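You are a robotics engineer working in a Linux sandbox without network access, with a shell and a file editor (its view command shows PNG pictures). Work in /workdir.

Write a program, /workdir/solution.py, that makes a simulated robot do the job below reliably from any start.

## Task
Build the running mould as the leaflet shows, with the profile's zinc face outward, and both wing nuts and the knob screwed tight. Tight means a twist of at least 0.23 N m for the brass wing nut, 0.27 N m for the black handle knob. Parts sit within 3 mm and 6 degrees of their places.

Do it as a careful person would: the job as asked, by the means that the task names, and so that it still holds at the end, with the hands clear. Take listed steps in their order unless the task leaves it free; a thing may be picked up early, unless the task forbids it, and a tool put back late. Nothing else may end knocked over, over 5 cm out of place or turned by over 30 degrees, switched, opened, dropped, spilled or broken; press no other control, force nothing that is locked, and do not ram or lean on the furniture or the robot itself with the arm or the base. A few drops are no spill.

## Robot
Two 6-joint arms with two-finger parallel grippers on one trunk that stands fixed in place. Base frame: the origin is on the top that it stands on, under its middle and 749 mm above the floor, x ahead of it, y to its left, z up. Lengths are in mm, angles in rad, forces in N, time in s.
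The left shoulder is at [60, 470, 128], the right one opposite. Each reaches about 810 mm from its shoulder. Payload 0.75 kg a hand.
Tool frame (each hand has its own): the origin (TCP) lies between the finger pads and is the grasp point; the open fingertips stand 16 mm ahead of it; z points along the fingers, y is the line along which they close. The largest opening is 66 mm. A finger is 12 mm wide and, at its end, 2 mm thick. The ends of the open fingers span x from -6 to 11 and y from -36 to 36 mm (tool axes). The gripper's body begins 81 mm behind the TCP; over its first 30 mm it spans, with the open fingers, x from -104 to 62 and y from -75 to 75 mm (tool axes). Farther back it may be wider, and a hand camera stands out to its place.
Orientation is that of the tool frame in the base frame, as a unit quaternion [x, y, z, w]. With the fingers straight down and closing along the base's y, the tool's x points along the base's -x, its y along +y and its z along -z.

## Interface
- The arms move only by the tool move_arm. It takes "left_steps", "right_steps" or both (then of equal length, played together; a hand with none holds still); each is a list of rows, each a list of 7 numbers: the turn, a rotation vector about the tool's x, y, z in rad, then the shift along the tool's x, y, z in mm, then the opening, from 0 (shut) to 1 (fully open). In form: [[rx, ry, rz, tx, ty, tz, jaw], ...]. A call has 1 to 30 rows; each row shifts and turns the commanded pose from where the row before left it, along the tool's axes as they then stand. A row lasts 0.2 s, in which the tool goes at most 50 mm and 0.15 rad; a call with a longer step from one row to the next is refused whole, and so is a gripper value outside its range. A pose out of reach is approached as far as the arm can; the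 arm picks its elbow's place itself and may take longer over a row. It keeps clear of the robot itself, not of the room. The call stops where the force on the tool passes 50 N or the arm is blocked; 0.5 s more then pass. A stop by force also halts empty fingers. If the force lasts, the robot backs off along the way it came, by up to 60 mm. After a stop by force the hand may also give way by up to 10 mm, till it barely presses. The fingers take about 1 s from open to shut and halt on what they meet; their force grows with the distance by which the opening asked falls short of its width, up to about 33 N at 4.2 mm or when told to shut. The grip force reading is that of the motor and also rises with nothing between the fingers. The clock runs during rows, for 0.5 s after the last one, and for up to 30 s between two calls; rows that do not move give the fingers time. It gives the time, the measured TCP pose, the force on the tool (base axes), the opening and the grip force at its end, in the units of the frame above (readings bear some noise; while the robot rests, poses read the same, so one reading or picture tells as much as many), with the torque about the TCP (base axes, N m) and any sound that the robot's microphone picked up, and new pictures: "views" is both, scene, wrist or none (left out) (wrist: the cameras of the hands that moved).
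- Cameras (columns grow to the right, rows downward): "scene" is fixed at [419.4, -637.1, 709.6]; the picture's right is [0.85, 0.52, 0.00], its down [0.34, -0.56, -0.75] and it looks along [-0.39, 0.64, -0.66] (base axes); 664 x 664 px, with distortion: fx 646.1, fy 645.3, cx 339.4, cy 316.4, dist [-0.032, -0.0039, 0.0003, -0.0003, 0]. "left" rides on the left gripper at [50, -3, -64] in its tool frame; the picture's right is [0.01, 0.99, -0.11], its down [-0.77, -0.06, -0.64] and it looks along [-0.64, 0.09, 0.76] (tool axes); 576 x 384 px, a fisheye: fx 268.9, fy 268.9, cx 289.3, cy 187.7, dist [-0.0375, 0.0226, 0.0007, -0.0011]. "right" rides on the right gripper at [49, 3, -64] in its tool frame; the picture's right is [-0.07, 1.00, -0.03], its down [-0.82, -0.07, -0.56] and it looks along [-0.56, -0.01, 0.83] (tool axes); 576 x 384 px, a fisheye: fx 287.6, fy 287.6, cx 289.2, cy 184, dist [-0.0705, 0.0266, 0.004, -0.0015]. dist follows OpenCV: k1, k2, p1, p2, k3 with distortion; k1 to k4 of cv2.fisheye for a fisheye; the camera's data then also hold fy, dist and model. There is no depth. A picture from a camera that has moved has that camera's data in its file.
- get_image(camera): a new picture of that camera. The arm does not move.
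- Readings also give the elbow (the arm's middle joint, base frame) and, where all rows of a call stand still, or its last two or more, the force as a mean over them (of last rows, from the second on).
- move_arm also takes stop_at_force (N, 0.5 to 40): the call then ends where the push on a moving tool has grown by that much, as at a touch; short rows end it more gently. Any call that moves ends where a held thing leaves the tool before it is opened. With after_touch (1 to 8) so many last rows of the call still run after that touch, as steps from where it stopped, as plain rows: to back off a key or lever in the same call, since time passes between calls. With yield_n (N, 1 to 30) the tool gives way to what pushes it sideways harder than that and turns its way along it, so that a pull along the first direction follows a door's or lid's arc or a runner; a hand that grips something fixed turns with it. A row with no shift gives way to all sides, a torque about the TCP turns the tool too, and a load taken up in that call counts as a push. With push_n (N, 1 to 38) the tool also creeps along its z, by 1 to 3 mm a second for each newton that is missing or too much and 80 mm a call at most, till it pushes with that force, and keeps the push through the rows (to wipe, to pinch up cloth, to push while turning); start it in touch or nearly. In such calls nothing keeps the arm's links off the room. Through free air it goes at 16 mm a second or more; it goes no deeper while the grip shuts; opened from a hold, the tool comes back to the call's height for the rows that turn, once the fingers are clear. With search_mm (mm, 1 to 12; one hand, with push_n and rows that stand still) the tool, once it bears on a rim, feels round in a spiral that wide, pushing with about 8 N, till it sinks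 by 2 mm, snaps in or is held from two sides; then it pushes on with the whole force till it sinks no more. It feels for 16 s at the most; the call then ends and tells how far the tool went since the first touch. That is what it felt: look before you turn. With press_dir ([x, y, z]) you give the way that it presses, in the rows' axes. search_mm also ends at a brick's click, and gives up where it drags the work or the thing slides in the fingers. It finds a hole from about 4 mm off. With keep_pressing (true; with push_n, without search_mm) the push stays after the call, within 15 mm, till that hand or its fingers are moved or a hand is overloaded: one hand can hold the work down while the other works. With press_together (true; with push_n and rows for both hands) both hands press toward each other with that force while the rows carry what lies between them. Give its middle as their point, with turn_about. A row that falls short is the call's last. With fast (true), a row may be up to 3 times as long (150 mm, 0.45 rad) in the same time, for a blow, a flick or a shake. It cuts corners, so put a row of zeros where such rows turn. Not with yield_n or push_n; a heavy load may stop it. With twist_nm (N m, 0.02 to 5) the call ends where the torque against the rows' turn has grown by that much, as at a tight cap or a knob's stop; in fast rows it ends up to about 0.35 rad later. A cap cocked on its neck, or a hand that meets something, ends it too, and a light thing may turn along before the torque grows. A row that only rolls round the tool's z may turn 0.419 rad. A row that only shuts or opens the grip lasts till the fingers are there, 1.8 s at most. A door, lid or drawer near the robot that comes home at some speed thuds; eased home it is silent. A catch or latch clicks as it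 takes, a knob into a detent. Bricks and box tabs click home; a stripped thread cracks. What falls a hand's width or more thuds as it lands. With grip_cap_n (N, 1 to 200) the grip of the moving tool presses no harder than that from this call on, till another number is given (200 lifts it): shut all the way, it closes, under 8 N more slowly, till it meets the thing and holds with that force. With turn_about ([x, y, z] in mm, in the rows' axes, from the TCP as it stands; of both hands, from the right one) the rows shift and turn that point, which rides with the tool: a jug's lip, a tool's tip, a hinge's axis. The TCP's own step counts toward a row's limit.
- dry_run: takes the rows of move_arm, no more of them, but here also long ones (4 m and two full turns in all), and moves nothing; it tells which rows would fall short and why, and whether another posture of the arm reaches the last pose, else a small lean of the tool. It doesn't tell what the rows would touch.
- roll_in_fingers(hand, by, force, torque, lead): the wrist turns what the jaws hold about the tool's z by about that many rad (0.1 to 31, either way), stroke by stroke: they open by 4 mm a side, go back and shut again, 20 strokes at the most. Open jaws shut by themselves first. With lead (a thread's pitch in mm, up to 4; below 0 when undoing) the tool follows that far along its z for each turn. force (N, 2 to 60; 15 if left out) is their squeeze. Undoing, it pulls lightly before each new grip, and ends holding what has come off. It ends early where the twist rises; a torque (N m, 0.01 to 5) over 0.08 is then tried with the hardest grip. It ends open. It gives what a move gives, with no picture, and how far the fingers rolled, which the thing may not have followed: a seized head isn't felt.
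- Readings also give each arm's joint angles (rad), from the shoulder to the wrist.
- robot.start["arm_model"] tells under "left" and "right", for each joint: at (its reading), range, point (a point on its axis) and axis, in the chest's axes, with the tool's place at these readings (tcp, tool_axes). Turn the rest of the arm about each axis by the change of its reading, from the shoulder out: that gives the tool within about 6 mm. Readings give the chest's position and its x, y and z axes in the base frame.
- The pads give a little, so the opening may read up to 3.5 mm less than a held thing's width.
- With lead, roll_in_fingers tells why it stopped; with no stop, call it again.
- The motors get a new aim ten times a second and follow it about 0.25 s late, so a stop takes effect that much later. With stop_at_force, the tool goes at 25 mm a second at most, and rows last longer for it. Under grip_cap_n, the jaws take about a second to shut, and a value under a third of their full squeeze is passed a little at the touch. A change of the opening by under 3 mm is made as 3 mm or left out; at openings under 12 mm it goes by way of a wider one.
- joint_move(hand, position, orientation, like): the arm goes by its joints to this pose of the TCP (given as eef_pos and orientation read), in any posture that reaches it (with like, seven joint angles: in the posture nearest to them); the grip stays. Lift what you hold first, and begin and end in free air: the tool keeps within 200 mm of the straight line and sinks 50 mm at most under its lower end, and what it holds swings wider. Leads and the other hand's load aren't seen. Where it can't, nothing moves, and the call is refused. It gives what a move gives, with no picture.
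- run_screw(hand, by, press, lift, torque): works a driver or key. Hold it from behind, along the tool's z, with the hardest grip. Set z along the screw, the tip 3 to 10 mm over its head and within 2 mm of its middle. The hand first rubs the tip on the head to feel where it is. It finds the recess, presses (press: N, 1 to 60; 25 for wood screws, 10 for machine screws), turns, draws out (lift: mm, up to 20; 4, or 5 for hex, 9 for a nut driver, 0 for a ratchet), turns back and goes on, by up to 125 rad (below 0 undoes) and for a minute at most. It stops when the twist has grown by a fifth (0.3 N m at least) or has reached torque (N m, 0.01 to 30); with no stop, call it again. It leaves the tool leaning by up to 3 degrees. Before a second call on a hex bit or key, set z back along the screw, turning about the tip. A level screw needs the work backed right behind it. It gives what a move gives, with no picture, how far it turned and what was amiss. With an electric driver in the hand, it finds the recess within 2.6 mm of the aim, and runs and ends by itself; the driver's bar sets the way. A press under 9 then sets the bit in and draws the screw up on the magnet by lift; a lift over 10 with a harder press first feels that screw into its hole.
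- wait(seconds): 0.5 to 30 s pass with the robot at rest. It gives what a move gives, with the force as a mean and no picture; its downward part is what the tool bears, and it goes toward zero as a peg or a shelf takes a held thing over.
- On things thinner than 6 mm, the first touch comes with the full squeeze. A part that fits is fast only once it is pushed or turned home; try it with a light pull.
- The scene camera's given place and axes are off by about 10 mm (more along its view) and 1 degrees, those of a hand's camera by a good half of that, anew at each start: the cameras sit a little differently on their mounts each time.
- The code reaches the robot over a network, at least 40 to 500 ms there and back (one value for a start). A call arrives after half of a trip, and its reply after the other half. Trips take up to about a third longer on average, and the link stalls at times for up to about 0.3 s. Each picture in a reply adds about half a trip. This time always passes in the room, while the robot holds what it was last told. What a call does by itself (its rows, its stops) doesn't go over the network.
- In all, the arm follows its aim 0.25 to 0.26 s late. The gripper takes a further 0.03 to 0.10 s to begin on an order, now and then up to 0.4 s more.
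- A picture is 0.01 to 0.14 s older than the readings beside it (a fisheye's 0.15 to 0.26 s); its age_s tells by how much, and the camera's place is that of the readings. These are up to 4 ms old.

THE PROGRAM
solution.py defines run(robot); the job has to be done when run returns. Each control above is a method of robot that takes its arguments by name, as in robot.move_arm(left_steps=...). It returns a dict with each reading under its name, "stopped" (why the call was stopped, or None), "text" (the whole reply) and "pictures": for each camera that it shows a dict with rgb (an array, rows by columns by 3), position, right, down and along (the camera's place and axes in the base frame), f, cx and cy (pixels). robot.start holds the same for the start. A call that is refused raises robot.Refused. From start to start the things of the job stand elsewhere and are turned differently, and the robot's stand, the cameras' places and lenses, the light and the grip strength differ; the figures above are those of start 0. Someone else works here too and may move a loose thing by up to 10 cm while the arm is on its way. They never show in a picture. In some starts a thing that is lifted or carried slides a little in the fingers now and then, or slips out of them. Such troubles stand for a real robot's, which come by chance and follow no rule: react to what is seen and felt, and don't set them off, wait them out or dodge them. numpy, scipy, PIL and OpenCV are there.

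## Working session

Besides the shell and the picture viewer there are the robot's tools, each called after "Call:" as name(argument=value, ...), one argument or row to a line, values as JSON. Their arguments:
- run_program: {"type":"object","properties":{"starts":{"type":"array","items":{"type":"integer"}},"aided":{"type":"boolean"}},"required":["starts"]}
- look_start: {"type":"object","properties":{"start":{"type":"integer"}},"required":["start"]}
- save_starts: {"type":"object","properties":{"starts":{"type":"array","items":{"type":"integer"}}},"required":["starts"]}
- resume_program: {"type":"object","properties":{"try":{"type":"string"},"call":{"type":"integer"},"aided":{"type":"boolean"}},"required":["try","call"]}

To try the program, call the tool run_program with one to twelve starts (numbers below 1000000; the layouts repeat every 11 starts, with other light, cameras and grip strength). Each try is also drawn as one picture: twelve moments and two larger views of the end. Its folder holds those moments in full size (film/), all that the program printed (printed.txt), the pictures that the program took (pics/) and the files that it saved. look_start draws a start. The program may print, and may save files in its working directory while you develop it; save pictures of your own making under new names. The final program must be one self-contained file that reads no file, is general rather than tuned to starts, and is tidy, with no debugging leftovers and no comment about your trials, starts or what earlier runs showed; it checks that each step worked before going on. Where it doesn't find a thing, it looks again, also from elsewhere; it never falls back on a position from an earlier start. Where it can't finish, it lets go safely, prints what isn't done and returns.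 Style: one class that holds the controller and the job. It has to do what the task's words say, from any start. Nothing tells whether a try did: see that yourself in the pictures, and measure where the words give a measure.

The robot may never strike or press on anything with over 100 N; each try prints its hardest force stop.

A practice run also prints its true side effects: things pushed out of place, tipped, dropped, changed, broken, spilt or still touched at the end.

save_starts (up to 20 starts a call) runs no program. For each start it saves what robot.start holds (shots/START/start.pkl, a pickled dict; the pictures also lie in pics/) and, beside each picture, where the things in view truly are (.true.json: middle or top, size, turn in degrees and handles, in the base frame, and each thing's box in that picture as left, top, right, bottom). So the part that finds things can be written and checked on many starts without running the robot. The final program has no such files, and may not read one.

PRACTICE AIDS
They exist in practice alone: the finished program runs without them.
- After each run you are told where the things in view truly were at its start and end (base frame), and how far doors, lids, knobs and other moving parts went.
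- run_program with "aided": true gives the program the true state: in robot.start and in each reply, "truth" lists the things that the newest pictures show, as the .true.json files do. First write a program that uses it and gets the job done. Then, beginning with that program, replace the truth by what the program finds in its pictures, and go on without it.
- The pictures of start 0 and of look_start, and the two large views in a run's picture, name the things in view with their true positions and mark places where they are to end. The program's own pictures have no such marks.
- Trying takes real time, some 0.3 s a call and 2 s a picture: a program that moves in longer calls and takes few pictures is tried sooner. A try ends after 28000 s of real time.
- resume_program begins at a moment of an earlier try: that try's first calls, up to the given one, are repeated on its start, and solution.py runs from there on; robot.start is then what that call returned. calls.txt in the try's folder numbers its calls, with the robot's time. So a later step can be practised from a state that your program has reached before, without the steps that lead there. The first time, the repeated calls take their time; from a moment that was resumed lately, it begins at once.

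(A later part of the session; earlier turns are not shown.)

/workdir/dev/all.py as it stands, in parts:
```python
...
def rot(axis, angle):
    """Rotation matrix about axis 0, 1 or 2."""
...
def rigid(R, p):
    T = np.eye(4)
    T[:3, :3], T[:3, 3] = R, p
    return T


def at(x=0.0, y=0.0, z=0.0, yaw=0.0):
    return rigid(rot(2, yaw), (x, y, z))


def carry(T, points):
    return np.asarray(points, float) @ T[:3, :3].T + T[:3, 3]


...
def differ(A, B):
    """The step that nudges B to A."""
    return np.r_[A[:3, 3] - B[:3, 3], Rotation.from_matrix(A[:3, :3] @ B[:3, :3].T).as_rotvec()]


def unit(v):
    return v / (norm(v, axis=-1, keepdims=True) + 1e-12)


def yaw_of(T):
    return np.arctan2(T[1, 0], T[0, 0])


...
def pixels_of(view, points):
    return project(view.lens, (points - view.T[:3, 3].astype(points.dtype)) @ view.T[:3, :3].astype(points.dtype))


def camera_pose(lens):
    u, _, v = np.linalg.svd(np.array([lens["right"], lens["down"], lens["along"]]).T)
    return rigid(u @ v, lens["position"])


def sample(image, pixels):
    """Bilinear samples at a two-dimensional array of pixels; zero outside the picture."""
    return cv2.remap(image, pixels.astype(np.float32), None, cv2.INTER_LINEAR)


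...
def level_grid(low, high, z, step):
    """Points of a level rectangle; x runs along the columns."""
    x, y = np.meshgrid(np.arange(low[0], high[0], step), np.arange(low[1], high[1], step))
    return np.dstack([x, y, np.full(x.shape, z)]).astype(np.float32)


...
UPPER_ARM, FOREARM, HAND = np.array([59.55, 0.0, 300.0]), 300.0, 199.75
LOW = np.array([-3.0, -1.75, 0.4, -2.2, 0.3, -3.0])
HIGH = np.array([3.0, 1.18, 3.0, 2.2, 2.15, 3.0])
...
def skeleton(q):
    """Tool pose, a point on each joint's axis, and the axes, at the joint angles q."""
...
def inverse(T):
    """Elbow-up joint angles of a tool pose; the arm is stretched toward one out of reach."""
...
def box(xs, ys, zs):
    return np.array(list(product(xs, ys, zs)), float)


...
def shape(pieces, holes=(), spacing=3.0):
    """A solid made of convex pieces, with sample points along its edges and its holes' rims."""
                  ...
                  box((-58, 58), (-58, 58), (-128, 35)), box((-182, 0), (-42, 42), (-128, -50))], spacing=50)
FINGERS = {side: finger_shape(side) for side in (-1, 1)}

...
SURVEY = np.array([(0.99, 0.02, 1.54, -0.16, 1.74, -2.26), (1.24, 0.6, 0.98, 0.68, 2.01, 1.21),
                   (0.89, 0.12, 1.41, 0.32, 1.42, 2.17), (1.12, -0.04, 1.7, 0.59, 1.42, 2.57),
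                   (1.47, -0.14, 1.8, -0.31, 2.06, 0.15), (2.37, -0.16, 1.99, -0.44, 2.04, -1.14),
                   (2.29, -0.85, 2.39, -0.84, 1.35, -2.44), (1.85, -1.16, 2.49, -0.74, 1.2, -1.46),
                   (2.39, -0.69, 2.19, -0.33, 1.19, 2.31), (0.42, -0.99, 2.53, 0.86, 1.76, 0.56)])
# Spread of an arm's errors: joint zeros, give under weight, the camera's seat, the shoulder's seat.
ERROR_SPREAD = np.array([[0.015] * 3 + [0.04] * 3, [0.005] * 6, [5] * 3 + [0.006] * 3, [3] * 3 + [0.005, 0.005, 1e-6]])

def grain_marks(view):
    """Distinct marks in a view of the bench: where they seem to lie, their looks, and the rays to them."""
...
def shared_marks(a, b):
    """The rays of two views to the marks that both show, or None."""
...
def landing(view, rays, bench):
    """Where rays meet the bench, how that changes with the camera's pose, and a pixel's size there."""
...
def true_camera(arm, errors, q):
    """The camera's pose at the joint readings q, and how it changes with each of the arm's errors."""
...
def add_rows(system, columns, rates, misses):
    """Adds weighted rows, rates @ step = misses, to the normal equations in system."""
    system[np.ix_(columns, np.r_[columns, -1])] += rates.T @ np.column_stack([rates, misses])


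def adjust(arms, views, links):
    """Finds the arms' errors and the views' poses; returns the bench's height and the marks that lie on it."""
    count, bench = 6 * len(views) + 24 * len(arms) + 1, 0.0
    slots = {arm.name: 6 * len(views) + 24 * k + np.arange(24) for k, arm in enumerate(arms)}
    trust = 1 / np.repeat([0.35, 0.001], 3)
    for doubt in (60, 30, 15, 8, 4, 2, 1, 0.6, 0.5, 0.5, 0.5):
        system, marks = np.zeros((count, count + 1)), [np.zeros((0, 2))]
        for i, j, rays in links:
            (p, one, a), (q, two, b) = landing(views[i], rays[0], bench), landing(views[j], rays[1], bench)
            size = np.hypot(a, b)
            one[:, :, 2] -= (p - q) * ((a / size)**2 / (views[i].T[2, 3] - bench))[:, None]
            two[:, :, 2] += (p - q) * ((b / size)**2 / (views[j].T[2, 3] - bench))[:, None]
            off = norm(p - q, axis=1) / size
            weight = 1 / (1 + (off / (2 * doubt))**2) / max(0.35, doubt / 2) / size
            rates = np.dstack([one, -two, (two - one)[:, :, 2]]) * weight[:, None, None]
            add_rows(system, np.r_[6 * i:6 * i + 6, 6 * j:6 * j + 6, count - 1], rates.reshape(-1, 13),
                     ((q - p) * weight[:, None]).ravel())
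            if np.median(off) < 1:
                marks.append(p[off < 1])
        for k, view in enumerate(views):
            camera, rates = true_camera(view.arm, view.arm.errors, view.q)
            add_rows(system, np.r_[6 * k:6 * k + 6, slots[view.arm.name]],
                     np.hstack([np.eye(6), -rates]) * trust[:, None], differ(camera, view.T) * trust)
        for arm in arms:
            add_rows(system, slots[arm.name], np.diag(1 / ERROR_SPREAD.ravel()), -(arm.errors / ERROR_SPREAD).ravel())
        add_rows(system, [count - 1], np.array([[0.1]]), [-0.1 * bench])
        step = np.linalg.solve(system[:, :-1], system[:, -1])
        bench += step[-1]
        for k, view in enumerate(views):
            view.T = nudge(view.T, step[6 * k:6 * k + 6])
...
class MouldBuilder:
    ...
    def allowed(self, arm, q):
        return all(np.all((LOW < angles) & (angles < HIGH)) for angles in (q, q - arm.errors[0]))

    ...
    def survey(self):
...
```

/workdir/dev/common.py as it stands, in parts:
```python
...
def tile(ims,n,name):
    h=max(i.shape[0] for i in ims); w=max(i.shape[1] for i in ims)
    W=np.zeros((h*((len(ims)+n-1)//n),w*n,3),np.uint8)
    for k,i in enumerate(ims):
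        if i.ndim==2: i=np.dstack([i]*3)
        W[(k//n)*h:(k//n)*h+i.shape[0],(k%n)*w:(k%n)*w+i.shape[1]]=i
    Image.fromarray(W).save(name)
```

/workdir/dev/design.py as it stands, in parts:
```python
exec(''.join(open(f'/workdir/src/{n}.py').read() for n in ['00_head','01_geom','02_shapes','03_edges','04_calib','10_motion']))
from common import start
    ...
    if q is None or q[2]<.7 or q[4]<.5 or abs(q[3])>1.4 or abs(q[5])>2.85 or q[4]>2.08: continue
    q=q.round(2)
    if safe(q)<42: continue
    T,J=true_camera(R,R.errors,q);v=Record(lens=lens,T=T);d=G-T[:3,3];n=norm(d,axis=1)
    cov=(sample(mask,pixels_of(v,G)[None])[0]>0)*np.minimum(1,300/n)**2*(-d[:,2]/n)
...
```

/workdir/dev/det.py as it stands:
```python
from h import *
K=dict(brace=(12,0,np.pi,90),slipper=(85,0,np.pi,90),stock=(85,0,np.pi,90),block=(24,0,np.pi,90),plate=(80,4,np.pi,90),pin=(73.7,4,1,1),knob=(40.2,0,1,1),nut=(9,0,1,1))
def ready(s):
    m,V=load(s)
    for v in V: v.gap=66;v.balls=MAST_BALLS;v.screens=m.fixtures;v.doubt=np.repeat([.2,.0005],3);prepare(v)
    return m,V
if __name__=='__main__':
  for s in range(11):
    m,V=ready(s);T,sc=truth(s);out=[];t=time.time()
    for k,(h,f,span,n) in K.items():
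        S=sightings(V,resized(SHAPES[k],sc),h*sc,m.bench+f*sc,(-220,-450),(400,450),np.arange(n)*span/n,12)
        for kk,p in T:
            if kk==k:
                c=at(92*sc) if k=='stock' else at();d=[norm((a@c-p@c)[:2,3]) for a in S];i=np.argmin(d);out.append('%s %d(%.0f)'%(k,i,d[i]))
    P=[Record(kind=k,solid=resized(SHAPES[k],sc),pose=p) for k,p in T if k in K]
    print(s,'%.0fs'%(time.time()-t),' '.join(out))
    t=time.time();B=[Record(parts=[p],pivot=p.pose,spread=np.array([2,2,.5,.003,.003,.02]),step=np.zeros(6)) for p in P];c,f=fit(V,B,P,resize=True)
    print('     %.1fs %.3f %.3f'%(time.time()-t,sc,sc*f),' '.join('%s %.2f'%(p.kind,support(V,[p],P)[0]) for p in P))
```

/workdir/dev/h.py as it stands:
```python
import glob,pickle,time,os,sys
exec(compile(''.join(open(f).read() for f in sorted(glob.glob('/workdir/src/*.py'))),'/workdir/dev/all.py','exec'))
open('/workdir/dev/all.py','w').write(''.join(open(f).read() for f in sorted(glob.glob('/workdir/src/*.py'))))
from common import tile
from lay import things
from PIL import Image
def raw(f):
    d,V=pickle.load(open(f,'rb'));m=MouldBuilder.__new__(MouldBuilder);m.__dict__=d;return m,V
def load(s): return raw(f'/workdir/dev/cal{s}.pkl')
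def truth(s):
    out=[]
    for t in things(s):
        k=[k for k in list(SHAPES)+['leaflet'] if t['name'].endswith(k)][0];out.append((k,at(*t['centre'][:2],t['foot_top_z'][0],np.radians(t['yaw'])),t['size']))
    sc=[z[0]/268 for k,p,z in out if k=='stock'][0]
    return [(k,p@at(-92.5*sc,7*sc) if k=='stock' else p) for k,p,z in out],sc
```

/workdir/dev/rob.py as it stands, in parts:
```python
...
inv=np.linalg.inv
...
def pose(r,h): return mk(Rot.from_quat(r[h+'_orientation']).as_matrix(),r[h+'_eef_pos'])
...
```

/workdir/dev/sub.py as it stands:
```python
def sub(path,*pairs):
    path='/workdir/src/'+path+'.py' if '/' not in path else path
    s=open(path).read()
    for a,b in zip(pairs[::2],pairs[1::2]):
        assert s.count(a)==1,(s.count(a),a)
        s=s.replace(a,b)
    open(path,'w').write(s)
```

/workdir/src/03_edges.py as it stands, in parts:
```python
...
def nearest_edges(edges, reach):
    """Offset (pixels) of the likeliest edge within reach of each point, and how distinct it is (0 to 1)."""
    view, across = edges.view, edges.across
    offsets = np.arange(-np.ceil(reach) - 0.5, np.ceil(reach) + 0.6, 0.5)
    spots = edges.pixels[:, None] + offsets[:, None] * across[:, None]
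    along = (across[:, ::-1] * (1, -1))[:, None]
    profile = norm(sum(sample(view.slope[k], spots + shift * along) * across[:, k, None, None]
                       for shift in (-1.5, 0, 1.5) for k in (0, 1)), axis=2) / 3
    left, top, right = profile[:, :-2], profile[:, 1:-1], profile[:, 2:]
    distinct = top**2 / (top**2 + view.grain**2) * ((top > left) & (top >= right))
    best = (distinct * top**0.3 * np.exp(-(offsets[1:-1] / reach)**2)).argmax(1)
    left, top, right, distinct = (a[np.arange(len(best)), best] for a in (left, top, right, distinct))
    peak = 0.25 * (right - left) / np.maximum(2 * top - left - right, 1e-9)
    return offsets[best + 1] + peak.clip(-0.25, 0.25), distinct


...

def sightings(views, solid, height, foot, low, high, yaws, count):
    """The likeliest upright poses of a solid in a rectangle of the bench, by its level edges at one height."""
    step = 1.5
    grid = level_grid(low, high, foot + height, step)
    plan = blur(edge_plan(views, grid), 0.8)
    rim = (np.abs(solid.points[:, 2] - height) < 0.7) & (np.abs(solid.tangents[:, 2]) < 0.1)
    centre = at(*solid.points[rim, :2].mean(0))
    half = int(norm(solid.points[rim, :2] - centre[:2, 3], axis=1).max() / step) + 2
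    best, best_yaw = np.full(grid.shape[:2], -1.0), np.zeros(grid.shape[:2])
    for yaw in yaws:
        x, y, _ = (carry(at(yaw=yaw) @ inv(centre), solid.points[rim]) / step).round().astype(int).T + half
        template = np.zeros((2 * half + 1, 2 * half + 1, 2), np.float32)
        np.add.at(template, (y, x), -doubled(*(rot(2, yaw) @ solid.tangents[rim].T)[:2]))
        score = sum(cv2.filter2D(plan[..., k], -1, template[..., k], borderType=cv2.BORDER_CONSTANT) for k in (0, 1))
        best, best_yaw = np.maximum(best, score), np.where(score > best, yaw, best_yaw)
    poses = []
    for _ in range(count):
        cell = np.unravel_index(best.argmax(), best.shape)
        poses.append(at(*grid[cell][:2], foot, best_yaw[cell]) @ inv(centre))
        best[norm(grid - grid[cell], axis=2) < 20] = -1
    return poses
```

```bash
cd /workdir && python3 - <<'E'
import sys;sys.path.insert(0,'/workdir/dev')
from sub import sub
sub('03_edges','''def sightings(views, solid, height, foot, low, high, yaws, count):
    """The likeliest upright poses of a solid in a rectangle of the bench, by its level edges at one height."""
''','''def correlate(plan, template):
    return cv2.filter2D(plan, -1, template, borderType=cv2.BORDER_CONSTANT)


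def sightings(views, solid, height, foot, low, high, turns):
    """The likeliest upright poses of a solid in a rectangle of the bench, by its level edges at one height."""
''','''    for yaw in yaws:
''','''    for yaw in np.arange(90 if half > 20 else 1) * np.pi / 90:
''','''cv2.filter2D(plan[..., k], -1, template[..., k], borderType=cv2.BORDER_CONSTANT)''','''correlate(plan[..., k], template[..., k])''',
'''    poses = []
    for _ in range(count):
''','''    for _ in range(30):
''','''        poses.append(at(*grid[cell][:2], foot, best_yaw[cell]) @ inv(centre))
''','''        yield [at(*grid[cell][:2], foot, best_yaw[cell] + turn) @ inv(centre) for turn in turns]
''','''    return poses
''','''

def leaflet_foot(views, bench):
    """Pose of the leaflet's lower edge: a strip of paper that is paler than the bench before and beside it."""
    grid = level_grid((-520, -640), (680, 640), bench, 5)
    total, weight = np.zeros(grid.shape[:2], np.float32), np.full(grid.shape[:2], 0.5, np.float32)
    for name in {view.arm.name for view in views}:
        own = [(view, pixels_of(view, grid)) for view in views if view.arm.name == name]
        seen = np.array([sample(view.mask, pixels) > 0 for view, pixels in own])
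        blue = np.log([sample(cv2.dilate(view.tone[..., 2], np.ones((3, 3))), pixels) + 5 for view, pixels in own])
        total += ((blue - np.median(blue[seen & (norm(grid - (130, 0, 0), axis=2) < 200)])).clip(0) * seen).sum(0)
        weight += seen.sum(0)
    best, spread = [], level_grid((-280, -280), (281, 281), 0, 5)
    for yaw in np.radians(np.arange(0, 360, 2)):
        x, y, _ = np.moveaxis(carry(at(yaw=-yaw), spread), 2, 0)
        strip = (0 < y) & (y < 70)
        paper, before, beside = (correlate(total / weight, (area / area.sum()).astype(np.float32)) for area in (
            strip & (abs(x) < 205), (-40 < y) & (y < 0) & (abs(x) < 205), strip & (abs(abs(x) - 245) < 25)))
        score = 2 * paper - before - beside
        best.append((score.max(), *grid.reshape(-1, 3)[score.argmax()], yaw))
    return at(*max(best)[1:])
''')
sub('02_shapes','''FINGERS = {side''','''LEAFLET, LEAFLET_LEAN = shape([box((-212, 212), (0, 80), (0, 325))], spacing=50), rigid(rot(0, -0.6), (0, 0, 0))
FINGERS = {side''')
E
cat > dev/leaf.py <<'E'
from det import *
from common import start,proj
ims=[]
for s in range(11):
    m,V=ready(s);t=time.time();F=leaflet_foot(V,m.bench);print(s,carry(F,(0,94,0)).round(),round(np.degrees(yaw_of(F))),'%.1f'%(time.time()-t))
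    u,w=np.meshgrid(np.arange(-240,240,1.3),np.arange(340,-20,-1.3));G=carry(F@LEAFLET_LEAN,np.dstack([u,0*u,w]))
    v=max(V,key=lambda v:sample(v.mask,pixels_of(v,G)).sum());o=sample(v.lens['rgb'],pixels_of(v,G));o=(255*(o/200).clip(0,1)**.8).astype(np.uint8);cv2.rectangle(o,(27,17),(342,261),(0,255,255));ims.append(o)
tile(ims,4,'a.png')
m,V=load(2);G=None
for v in V: print(differ(true_camera(v.arm,v.arm.errors,v.q)[0],v.T)*[1,1,1,57,57,57])
print([a.errors/ERROR_SPREAD for a in m.arms])
E
cd dev && python3 leaf.py
```

```text
0 [-264. -170.   -9.] 90 1.7
1 [-336.  267.   -5.] 170 1.6
2 [581.  37.  -2.] 92 1.6
3 [-350. -176.   -2.] 0 1.6
4 [458. 207.  -2.] -98 1.6
5 [-335.  -96.   -4.] 0 1.6
6 [-284.   22.   -5.] 86 1.6
7 [-194.  -13.   -5.] 92 1.6
8 [-426.   45.   -5.] -90 1.7
9 [-244. -142.   -1.] 88 1.6
10 [ 560. -183.   -1.] -40 1.7
[ 0.35  0.19  0.28 -0.02 -0.07 -0.01]
[-0.02  0.06  0.16  0.01  0.01 -0.01]
[ 0.28 -0.16  0.04 -0.    0.07 -0.04]
[-0.16  0.11 -0.4  -0.03 -0.03  0.02]
[ 0.33 -0.01 -0.45  0.04 -0.04  0.01]
[ 0.51 -0.34  0.03 -0.   -0.01  0.03]
[ 0.22 -0.51  0.38 -0.08 -0.02  0.09]
[-1.36  0.17 -0.31  0.09  0.12 -0.12]
[ 0.08  0.2   0.21  0.   -0.02 -0.06]
[-0.22  0.25  0.08 -0.01 -0.02 -0.02]
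[-1.09  0.36  0.11  0.13  0.17  0.03]
[ 0.02  0.08 -0.32 -0.01  0.01  0.05]
[-0.29  0.36 -0.11  0.05  0.03 -0.12]
[-0.5  -0.22  0.38 -0.02  0.02 -0.1 ]
[ 0.07  0.26  0.39  0.05 -0.02  0.06]
[-0.51 -0.46  0.04 -0.09  0.02 -0.08]
[-0.78  0.1  -0.15 -0.02  0.    0.11]
[ 2.52 -0.97  0.35 -0.07 -0.16 -0.18]
[-0.08  0.6  -0.12  0.09  0.04  0.01]
[ 0.63 -0.07 -0.58 -0.13 -0.06 -0.02]
[array([[-0.3 ,  0.35, -0.06, -0.93, -0.48,  1.87],
       [ 0.  ,  0.01, -0.41, -0.33,  0.86, -0.1 ],
       [ 0.94,  0.91,  0.84,  0.32, -0.84,  0.22],
       [-0.45,  0.94, -0.32, -0.67, -0.39, -0.  ]]), array([[-1.8 ,  0.26, -0.67,  1.28,  1.29,  2.11],
       [ 0.  ,  0.07,  0.63, -0.06, -2.76,  0.54],
       [-1.01,  0.06, -1.19,  0.57,  0.07,  0.31],
       [ 0.45, -0.94,  0.39,  1.84, -1.1 , -0.  ]])]
```

View /workdir/dev/a.png

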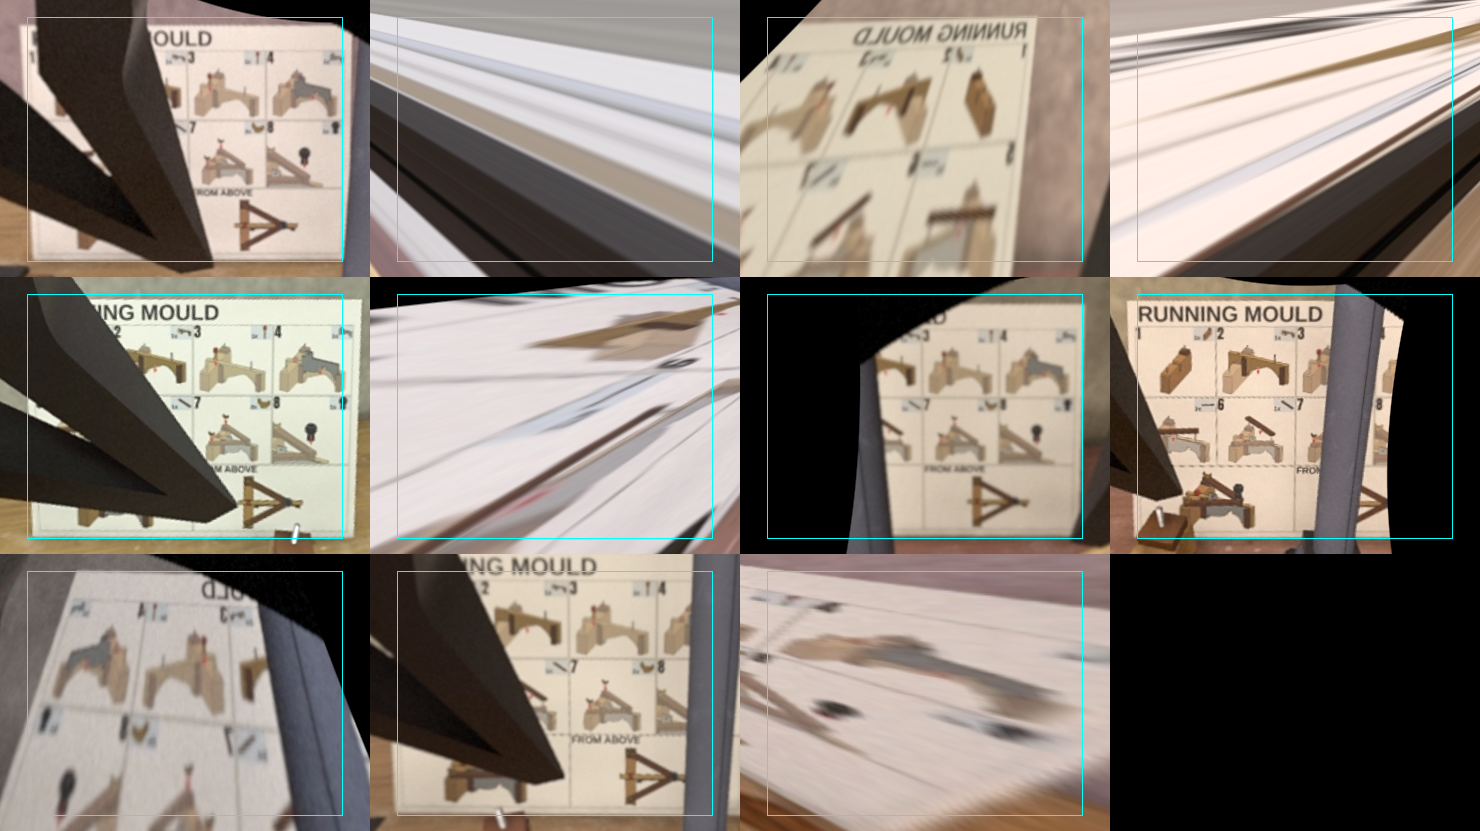

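```bash
cd /workdir && python3 - <<'E'
import sys;sys.path.insert(0,'/workdir/dev')
from sub import sub
sub('03_edges','''        score = 2 * paper - before - beside
''','''        away = grid - (130, 0, 0)
        facing = (unit(away) @ rot(2, yaw)[:, 1] > 0.5) & (norm(away, axis=2) < 520)
        score = (2 * paper - before - beside) * facing
''')
E
cd dev && sed -i '/^m,V=load(2)/,$d' leaf.py && sed -i 's/,1\.3)/,2.)/; s/,-1\.3)/,-2.)/; s/(27,17),(342,261)/(17,11),(222,170)/' leaf.py && python3 leaf.py && cat > c2.py <<'E'
from h import *
for s in (2,0):
    m,V=raw(f'/workdir/runs/007_start{s}/survey.pkl');G=[grain_marks(v) for v in V]
    links=[(i,j,shared_marks(G[i],G[j])) for i in range(len(V)) for j in range(i)];links=[l for l in links if l[2]]
    z,marks=adjust(m.arms,V,links)
    for i,j,r in links:
        (p,_,a),(q,_,b)=landing(V[i],r[0],z),landing(V[j],r[1],z);o=np.median(norm(p-q,axis=1)/np.hypot(a,b))
        if o>.45: print(i,j,len(p),'%.1f'%o,p.mean(0).round(),p.std(0).round())
    for k in (0,10): print({a:b for a,b in V[k].lens.items() if a in('f','fy','cx','cy','dist','age_s')})
E
python3 c2.py
```

```text
0 [-264. -170.   -9.] 90 2.1
1 [-208.  130.   -5.] 96 2.1
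2 [478. -33.  -2.] -98 2.2
3 [-263.  -75.   -2.] 96 2.1
4 [458. 207.  -2.] -98 2.1
5 [-224.   35.   -4.] 90 2.2
6 [-284.   22.   -5.] 86 2.1
7 [-194.  -13.   -5.] 92 2.2
8 [-277.    0.   -5.] 102 2.1
9 [-244. -142.   -1.] 88 2.2
10 [442.  40.  -1.] -78 2.1
10 8 8 0.6 [211.  44.] [21. 38.]
11 1 64 10.4 [-174.  -95.] [ 52. 206.]
{'f': 267.8, 'cx': 291.4, 'cy': 202.5, 'fy': 267.7, 'dist': array([-0.02,  0.03, -0.  , -0.  ]), 'age_s': 0.182}
{'f': 252.6, 'cx': 289.1, 'cy': 203.5, 'fy': 252.6, 'dist': array([-0.02,  0.03, -0.  , -0.  ]), 'age_s': 0.189}
12 2 29 51.6 [341. -55.] [22. 55.]
{'f': 268.9, 'cx': 289.3, 'cy': 187.7, 'fy': 268.9, 'dist': array([-0.04,  0.02,  0.  , -0.  ]), 'age_s': 0.197}
{'f': 287.6, 'cx': 289.2, 'cy': 184.0, 'fy': 287.6, 'dist': array([-0.07,  0.03,  0.  , -0.  ]), 'age_s': 0.195}
```

View /workdir/dev/a.png

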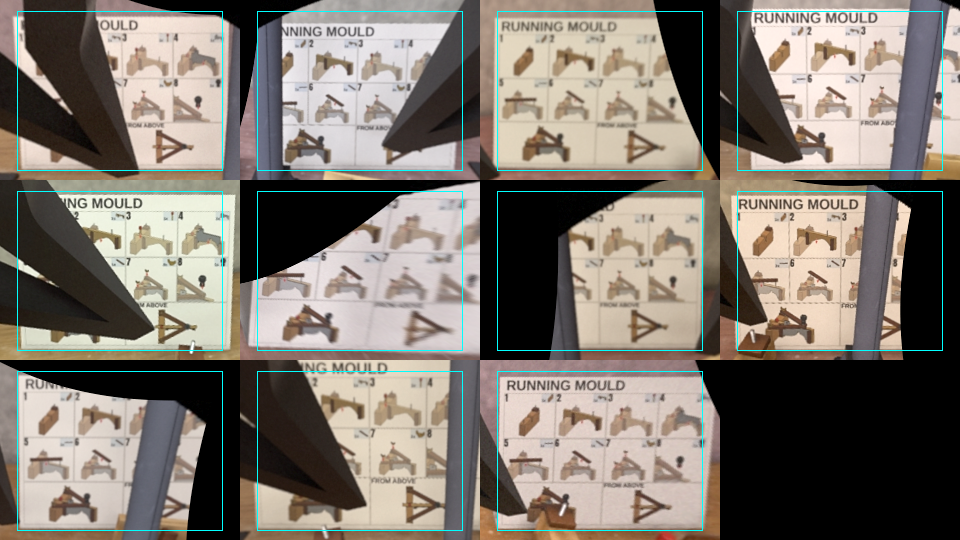

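```bash
cd /workdir/dev && cat > c2.py <<'E'
from h import *
D=[]
for s in range(11):
    m,V=load(s);D.append([differ(true_camera(v.arm,v.arm.errors,v.q)[0],v.T) for v in V])
    if s in(2,0): print(np.array([v.q*v.arm.mirror-SURVEY[i%10] for i,v in enumerate(V)])[[6,7,8,16,17,18]])
D=np.array(D);print(norm(D[:,:,:3],axis=2).round(1))
print(np.array([[a.errors[1,1:5] for a in load(s)[0].arms] for s in range(11)]).reshape(-1,4).T*1e3)
E
python3 c2.py
```

```text
[[-0.01  0.   -0.01  0.01 -0.   -0.01]
 [-0.03  0.   -0.01  0.02 -0.02 -0.03]
 [-0.01  0.    0.01  0.   -0.01 -0.01]
 [ 0.01  0.   -0.01  0.    0.    0.01]
 [-0.01  0.   -0.01  0.   -0.01 -0.01]
 [-0.01 -0.01  0.01  0.01  0.01 -0.02]]
[[ 0.    0.01 -0.02  0.01  0.01  0.  ]
 [-0.01  0.01 -0.02  0.01 -0.01 -0.02]
 [-0.01 -0.    0.   -0.    0.   -0.01]
 [-0.    0.01 -0.01  0.   -0.    0.  ]
 [-0.04  0.   -0.01  0.02 -0.03 -0.04]
 [-0.02  0.    0.01  0.   -0.01 -0.02]]
[[0.4 0.2 0.2 0.3 0.3 0.3 0.1 0.3 0.3 0.3 0.5 0.4 0.6 0.5 0.4 0.6 0.8 0.8 0.4 0.4]
 [0.3 0.3 0.2 0.2 0.3 0.3 0.3 0.2 0.3 0.3 0.6 0.2 0.5 0.3 0.4 0.1 0.2 0.2 0.3 0.2]
 [0.5 0.2 0.3 0.5 0.6 0.6 0.7 1.4 0.3 0.3 1.2 0.3 0.5 0.7 0.5 0.7 0.8 2.7 0.6 0.9]
 [0.4 0.3 0.1 0.3 0.5 0.1 0.3 0.3 0.1 0.  0.4 0.2 0.2 0.5 0.4 0.5 0.4 0.5 0.6 0.2]
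 [0.3 0.3 0.5 0.4 0.2 0.2 0.2 0.4 0.6 0.2 0.4 0.2 0.3 0.3 0.2 0.2 0.1 0.3 0.3 0.4]
 [0.4 0.2 0.1 0.3 0.2 0.2 0.3 0.3 0.5 0.2 0.3 0.2 0.2 0.2 0.2 0.2 0.1 0.4 0.3 0.2]
 [0.2 0.5 0.1 0.3 0.3 0.2 0.2 0.3 0.1 0.4 0.2 0.2 0.1 0.2 0.2 0.1 0.3 0.6 0.6 0.3]
 [0.3 0.2 0.2 0.4 0.1 0.4 0.1 0.7 0.3 0.3 0.3 0.1 0.4 0.5 0.3 0.4 0.5 0.5 0.4 0.1]
 [0.2 0.3 0.3 0.2 0.5 0.2 0.2 0.3 0.3 0.1 0.1 0.2 0.2 0.1 0.4 0.3 0.3 0.2 0.3 0.1]
 [0.4 0.1 0.2 0.5 0.3 0.2 0.1 0.2 0.2 0.3 0.3 0.2 0.2 0.6 0.2 0.6 0.6 0.8 0.6 0.3]
 [0.6 0.2 0.2 0.5 0.2 0.3 0.1 0.3 0.1 0.1 0.5 0.3 0.1 0.2 0.3 0.2 0.2 0.4 0.2 0.1]]
[[  0.11   0.12  -0.05  -0.01   0.07   0.36   0.04  -0.02   0.11   0.18  -0.02  -0.16   0.01   0.07  -0.07  -0.03  -0.1   -0.04   0.13  -0.03   0.19   0.14]
 [  0.59  -1.22  -1.47  -0.49  -2.04   3.16  -0.78   2.08  -1.05  -0.24  -1.26   0.17   0.72   0.38   0.28   0.     0.85   0.73   0.3    1.44   0.32   1.08]
 [  1.67   1.89  -0.41   1.75  -1.64  -0.32   1.16   0.26   0.45  -0.34  -0.55   0.25   1.24  -1.05  -1.13   0.63   0.99   2.78   0.51  -1.74   0.6    0.88]
 [ -2.35  -0.61   1.11   0.6    4.32 -13.79  -1.88   0.88  -0.27  -0.44  -0.76  -1.16  -0.32   1.49  -1.99  -1.17  -1.31   1.09  -1.27   1.79  -0.    -3.  ]]
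```

```bash
cd /workdir/dev && cat > c2.py <<'E'
from h import *
import rob
for s in (2,10):
    m,V=load(s);T,X,z,th=pickle.load(open(f'pba_004_start{s}.pkl','rb'))
    for a in m.arms: p=th[a.name].reshape(8,6);print(a.name,np.degrees(a.errors[0]),np.degrees(p[0]),differ(a.mount,X[a.name])*[1,1,1,57,57,57],p[2]*1e3,p[6])
    D=pickle.load(open(f'/workdir/runs/004_start{s}/data.pkl','rb'))['views']
    for a in m.arms:
        E=[]
        for v,t in zip(D,T):
            if v['h']==a.name:
                q=inverse(inv(a.shoulder)@camera_pose(v['pic'])@inv(a.bracket));E.append(np.r_[differ(true_camera(a,a.errors,q)[0],t)*[1,1,1,57,57,57],q])
        E=np.array(E);print('  mean',E.mean(0)[:6],'sd',E.std(0)[:6],E[:,6:].min(0),E[:,6:].max(0))
    print([ (v.q*v.arm.mirror-SURVEY[i%10]).round(3) for i,v in enumerate(V) if i in(0,7,10,17)]);print(m.reply['chest position'],m.reply['chest axes'])
    for a in m.arms: print(differ(a.bracket,[inv(rob.pose(v['r'],a.name))@camera_pose(v['pic']) for v in D if v['h']==a.name][0])*[1,1,1,57,57,57])
E
python3 c2.py
```

```text
left [-0.26  0.3  -0.05 -2.12 -1.1   4.29] [-0.15  0.27 -0.24 -2.12 -1.11  4.35] [ 0.18  0.05  0.4  -0.04  0.06 -0.03] [ 0.    0.13 -1.17 -3.23 -1.   -2.38] [-0. -0.  0.  0. -0.  0.]
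right [-1.55  0.22 -0.57  2.93  2.95  4.82] [-1.46  0.05  0.32  2.75  3.06  4.76] [-1.04 -0.3   1.01  0.01 -0.   -0.06] [ 0.    0.11 -0.73 -0.5  -3.28 -0.5 ] [-0.  0.  0.  0. -0. -0.]
  mean [-0.31 -0.21 -0.94  0.09  0.02 -0.06] sd [0.3  0.3  0.26 0.06 0.05 0.03] [-2.37 -0.77  0.46 -0.77  0.52 -2.93] [-0.47  0.75  2.74  0.89  2.06  2.76]
  mean [-1.4   0.62 -0.88  0.14  0.03 -0.09] sd [0.97 0.96 0.78 0.12 0.08 0.09] [-0.02 -1.07  0.71 -1.25  0.41 -2.88] [2.04 1.04 2.68 0.71 2.09 2.96]
[array([-0.01, -0.01,  0.01,  0.  ,  0.  ,  0.01]), array([-0.01,  0.01, -0.02,  0.01, -0.01, -0.02]), array([-0.01, -0.01, -0.  ,  0.  , -0.  ,  0.  ]), array([-0.04,  0.  , -0.01,  0.03, -0.03, -0.04])]
[0.3, -0.1, 128.0] [[1.0, 0.0, 0.0], [0.0, 1.0, 0.0], [0.0, 0.0, 1.0]]
[ 0.27  0.18 -0.28 -0.02  0.09  0.02]
[-0.18  0.03 -0.54  0.02  0.1   0.03]
left [-0.14 -0.09 -0.3   0.04  0.46  0.68] [-0.08 -0.01 -0.17  0.04  0.47  0.71] [-0.23  0.    0.21 -0.02  0.18 -0.05] [ 0.    0.03 -0.54  0.69  0.04  1.8 ] [ 0. -0.  0. -0.  0.  0.]
right [-0.83  0.09 -0.08  2.28  0.82 -0.1 ] [-0.81 -0.09  0.34  2.22  0.84 -0.03] [-0.12  0.23  0.72 -0.    0.08 -0.05] [ 0.    0.08 -0.57 -1.87 -1.45  0.15] [-0.  0.  0. -0. -0. -0.]
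  mean [-0.14  0.37 -0.4   0.    0.12 -0.03] sd [0.22 0.28 0.3  0.04 0.04 0.03] [-2.01 -0.49  0.43 -0.89  0.47 -2.91] [-0.16  0.91  2.55  1.22  2.07  2.67]
  mean [-0.17  0.57 -0.06  0.01  0.04  0.01] sd [0.24 0.3  0.44 0.04 0.05 0.03] [-0.1  -0.64  0.56 -1.04  0.41 -2.78] [1.8  0.95 2.68 0.99 2.01 2.73]
[array([-0.01, -0.01,  0.01,  0.  ,  0.01,  0.01]), array([-0.03,  0.  , -0.01,  0.02, -0.02, -0.04]), array([-0.  , -0.01,  0.01,  0.  ,  0.  ,  0.01]), array([-0.02,  0.01, -0.01,  0.02, -0.02, -0.02])]
[-0.0, -0.1, 127.9] [[1.0, 0.0, 0.0], [0.0, 1.0, 0.0], [0.0, 0.0, 1.0]]
[ 0.29 -0.13 -0.    0.07  0.22 -0.01]
[-0.44 -0.18 -0.15 -0.01  0.05 -0.09]
```

```bash
cd /workdir && python3 - <<'E'
import sys;sys.path.insert(0,'/workdir/dev')
from sub import sub
sub('04_calib','[0.005] * 6, [5]','[0.002] * 6, [5]','''    trust = 1 / np.repeat([0.35, 0.001], 3)
''','','''            add_rows(system, np.r_[6 * k:6 * k + 6, slots''','''            trust = 1 / np.repeat([0.35, 0.001], 3)
            trust /= np.sqrt(1 + (norm(differ(camera, view.T) * trust) / (7 * doubt))**4)
            add_rows(system, np.r_[6 * k:6 * k + 6, slots''')
sub('02_shapes','(-212, 212)','(-230, 230)')
sub('10_motion','''        return all(np.all((LOW < angles) & (angles < HIGH)) for angles in (q, q - arm.errors[0]))''',
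'''        within = all(np.all((LOW < angles) & (angles < HIGH)) for angles in (q, q - arm.errors[0]))
        return within and (rot(1, q[1]) @ UPPER_ARM)[0] + FOREARM * np.sin(q[1] + q[2]) > 95''')
sub('03_edges','''    view, across = edges.view, edges.across
''','''    view, across = edges.view, edges.across
    if view.slope is None:
        return np.zeros(len(across)), np.full(len(across), 0.7)
''')
sub('/workdir/dev/design.py',"    q=q.round(2)\n","    q=q.round(2)\n    if norm(skeleton(q)[1][3,:2])<150 or q[4]>2.05: continue\n","for s in range(11):\n    m2","for s in range(0):\n    m2")
E
cd dev && python3 design.py | tail -22
```

```text
tool sd [0.25 0.31 0.46 0.05 0.03 0.34] mount [0.22 0.34 0.4 ]
[[1.8 1.9 2.4 3.8 3.2 3.1 2.1 2.2 2.  2.8 1.4]
 [2.9 3.1 4.  4.3 3.7 3.9 3.1 3.2 4.  3.5 2.6]
 [2.3 3.7 4.4 4.8 4.2 4.4 3.7 3.7 4.2 4.4 3.2]
 [2.7 3.1 4.7 5.1 3.8 3.9 3.3 5.  5.1 4.7 2.9]
 [2.1 3.7 5.1 5.  4.8 4.2 4.1 5.7 4.6 4.2 3.4]
 [2.8 4.2 5.1 4.6 6.1 5.2 5.1 4.7 4.5 3.7 3.2]
 [2.7 4.  4.6 4.6 5.1 4.6 5.1 5.1 4.8 3.4 2.5]
 [2.3 3.6 4.3 4.  4.9 4.8 5.  5.6 4.9 3.8 2.3]
 [2.  3.3 3.9 3.8 4.2 4.3 4.6 4.6 4.5 3.4 2.4]
 [2.2 2.9 3.4 3.4 3.2 3.6 3.8 3.8 2.9 3.  2.1]]
(-2.99, -0.37, 2.26, -0.77, 1.95, -1.24) 51 [-106. -378.  306.] [ 0.39  0.27 -0.88]
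(1.24, 0.17, 1.29, 0.12, 2.04, -2.71) 41 [197. -93. 302.] [-0.54 -0.63 -0.56]
(1.24, 0.6, 0.98, 0.68, 2.01, 1.21) 51 [100. -11. 279.] [-0.16 -0.15 -0.98]
(0.89, 0.12, 1.41, 0.32, 1.42, 2.17) 51 [283. -71. 323.] [ 0.02 -0.23 -0.97]
(1.12, -0.04, 1.7, 0.59, 1.42, 2.57) 79 [153. -69. 306.] [-0.41 -0.28 -0.87]
(1.44, -0.16, 1.78, 0.42, 2.0, 1.25) 79 [  -1. -222.  334.] [ 0.12 -0.26 -0.96]
(2.39, -0.69, 2.19, -0.33, 1.19, 2.31) 79 [-118. -299.  307.] [ 0.47  0.5  -0.73]
(1.45, -0.43, 2.01, -0.49, 1.3, -1.34) 87 [ 195. -234.  326.] [-0.08  0.36 -0.93]
(1.11, -0.23, 1.88, -0.43, 1.78, -0.58) 85 [ 220. -315.  314.] [ 0.19  0.15 -0.97]
(0.05, -0.43, 2.21, 0.8, 1.7, 0.65) 50 [ 209. -346.  309.] [ 0.12  0.39 -0.91]
(0.0, -0.4, 1.6, 0.0, 1.8, 0.0) 80 [283. -71. 323.] [ 0.02 -0.23 -0.97]
```

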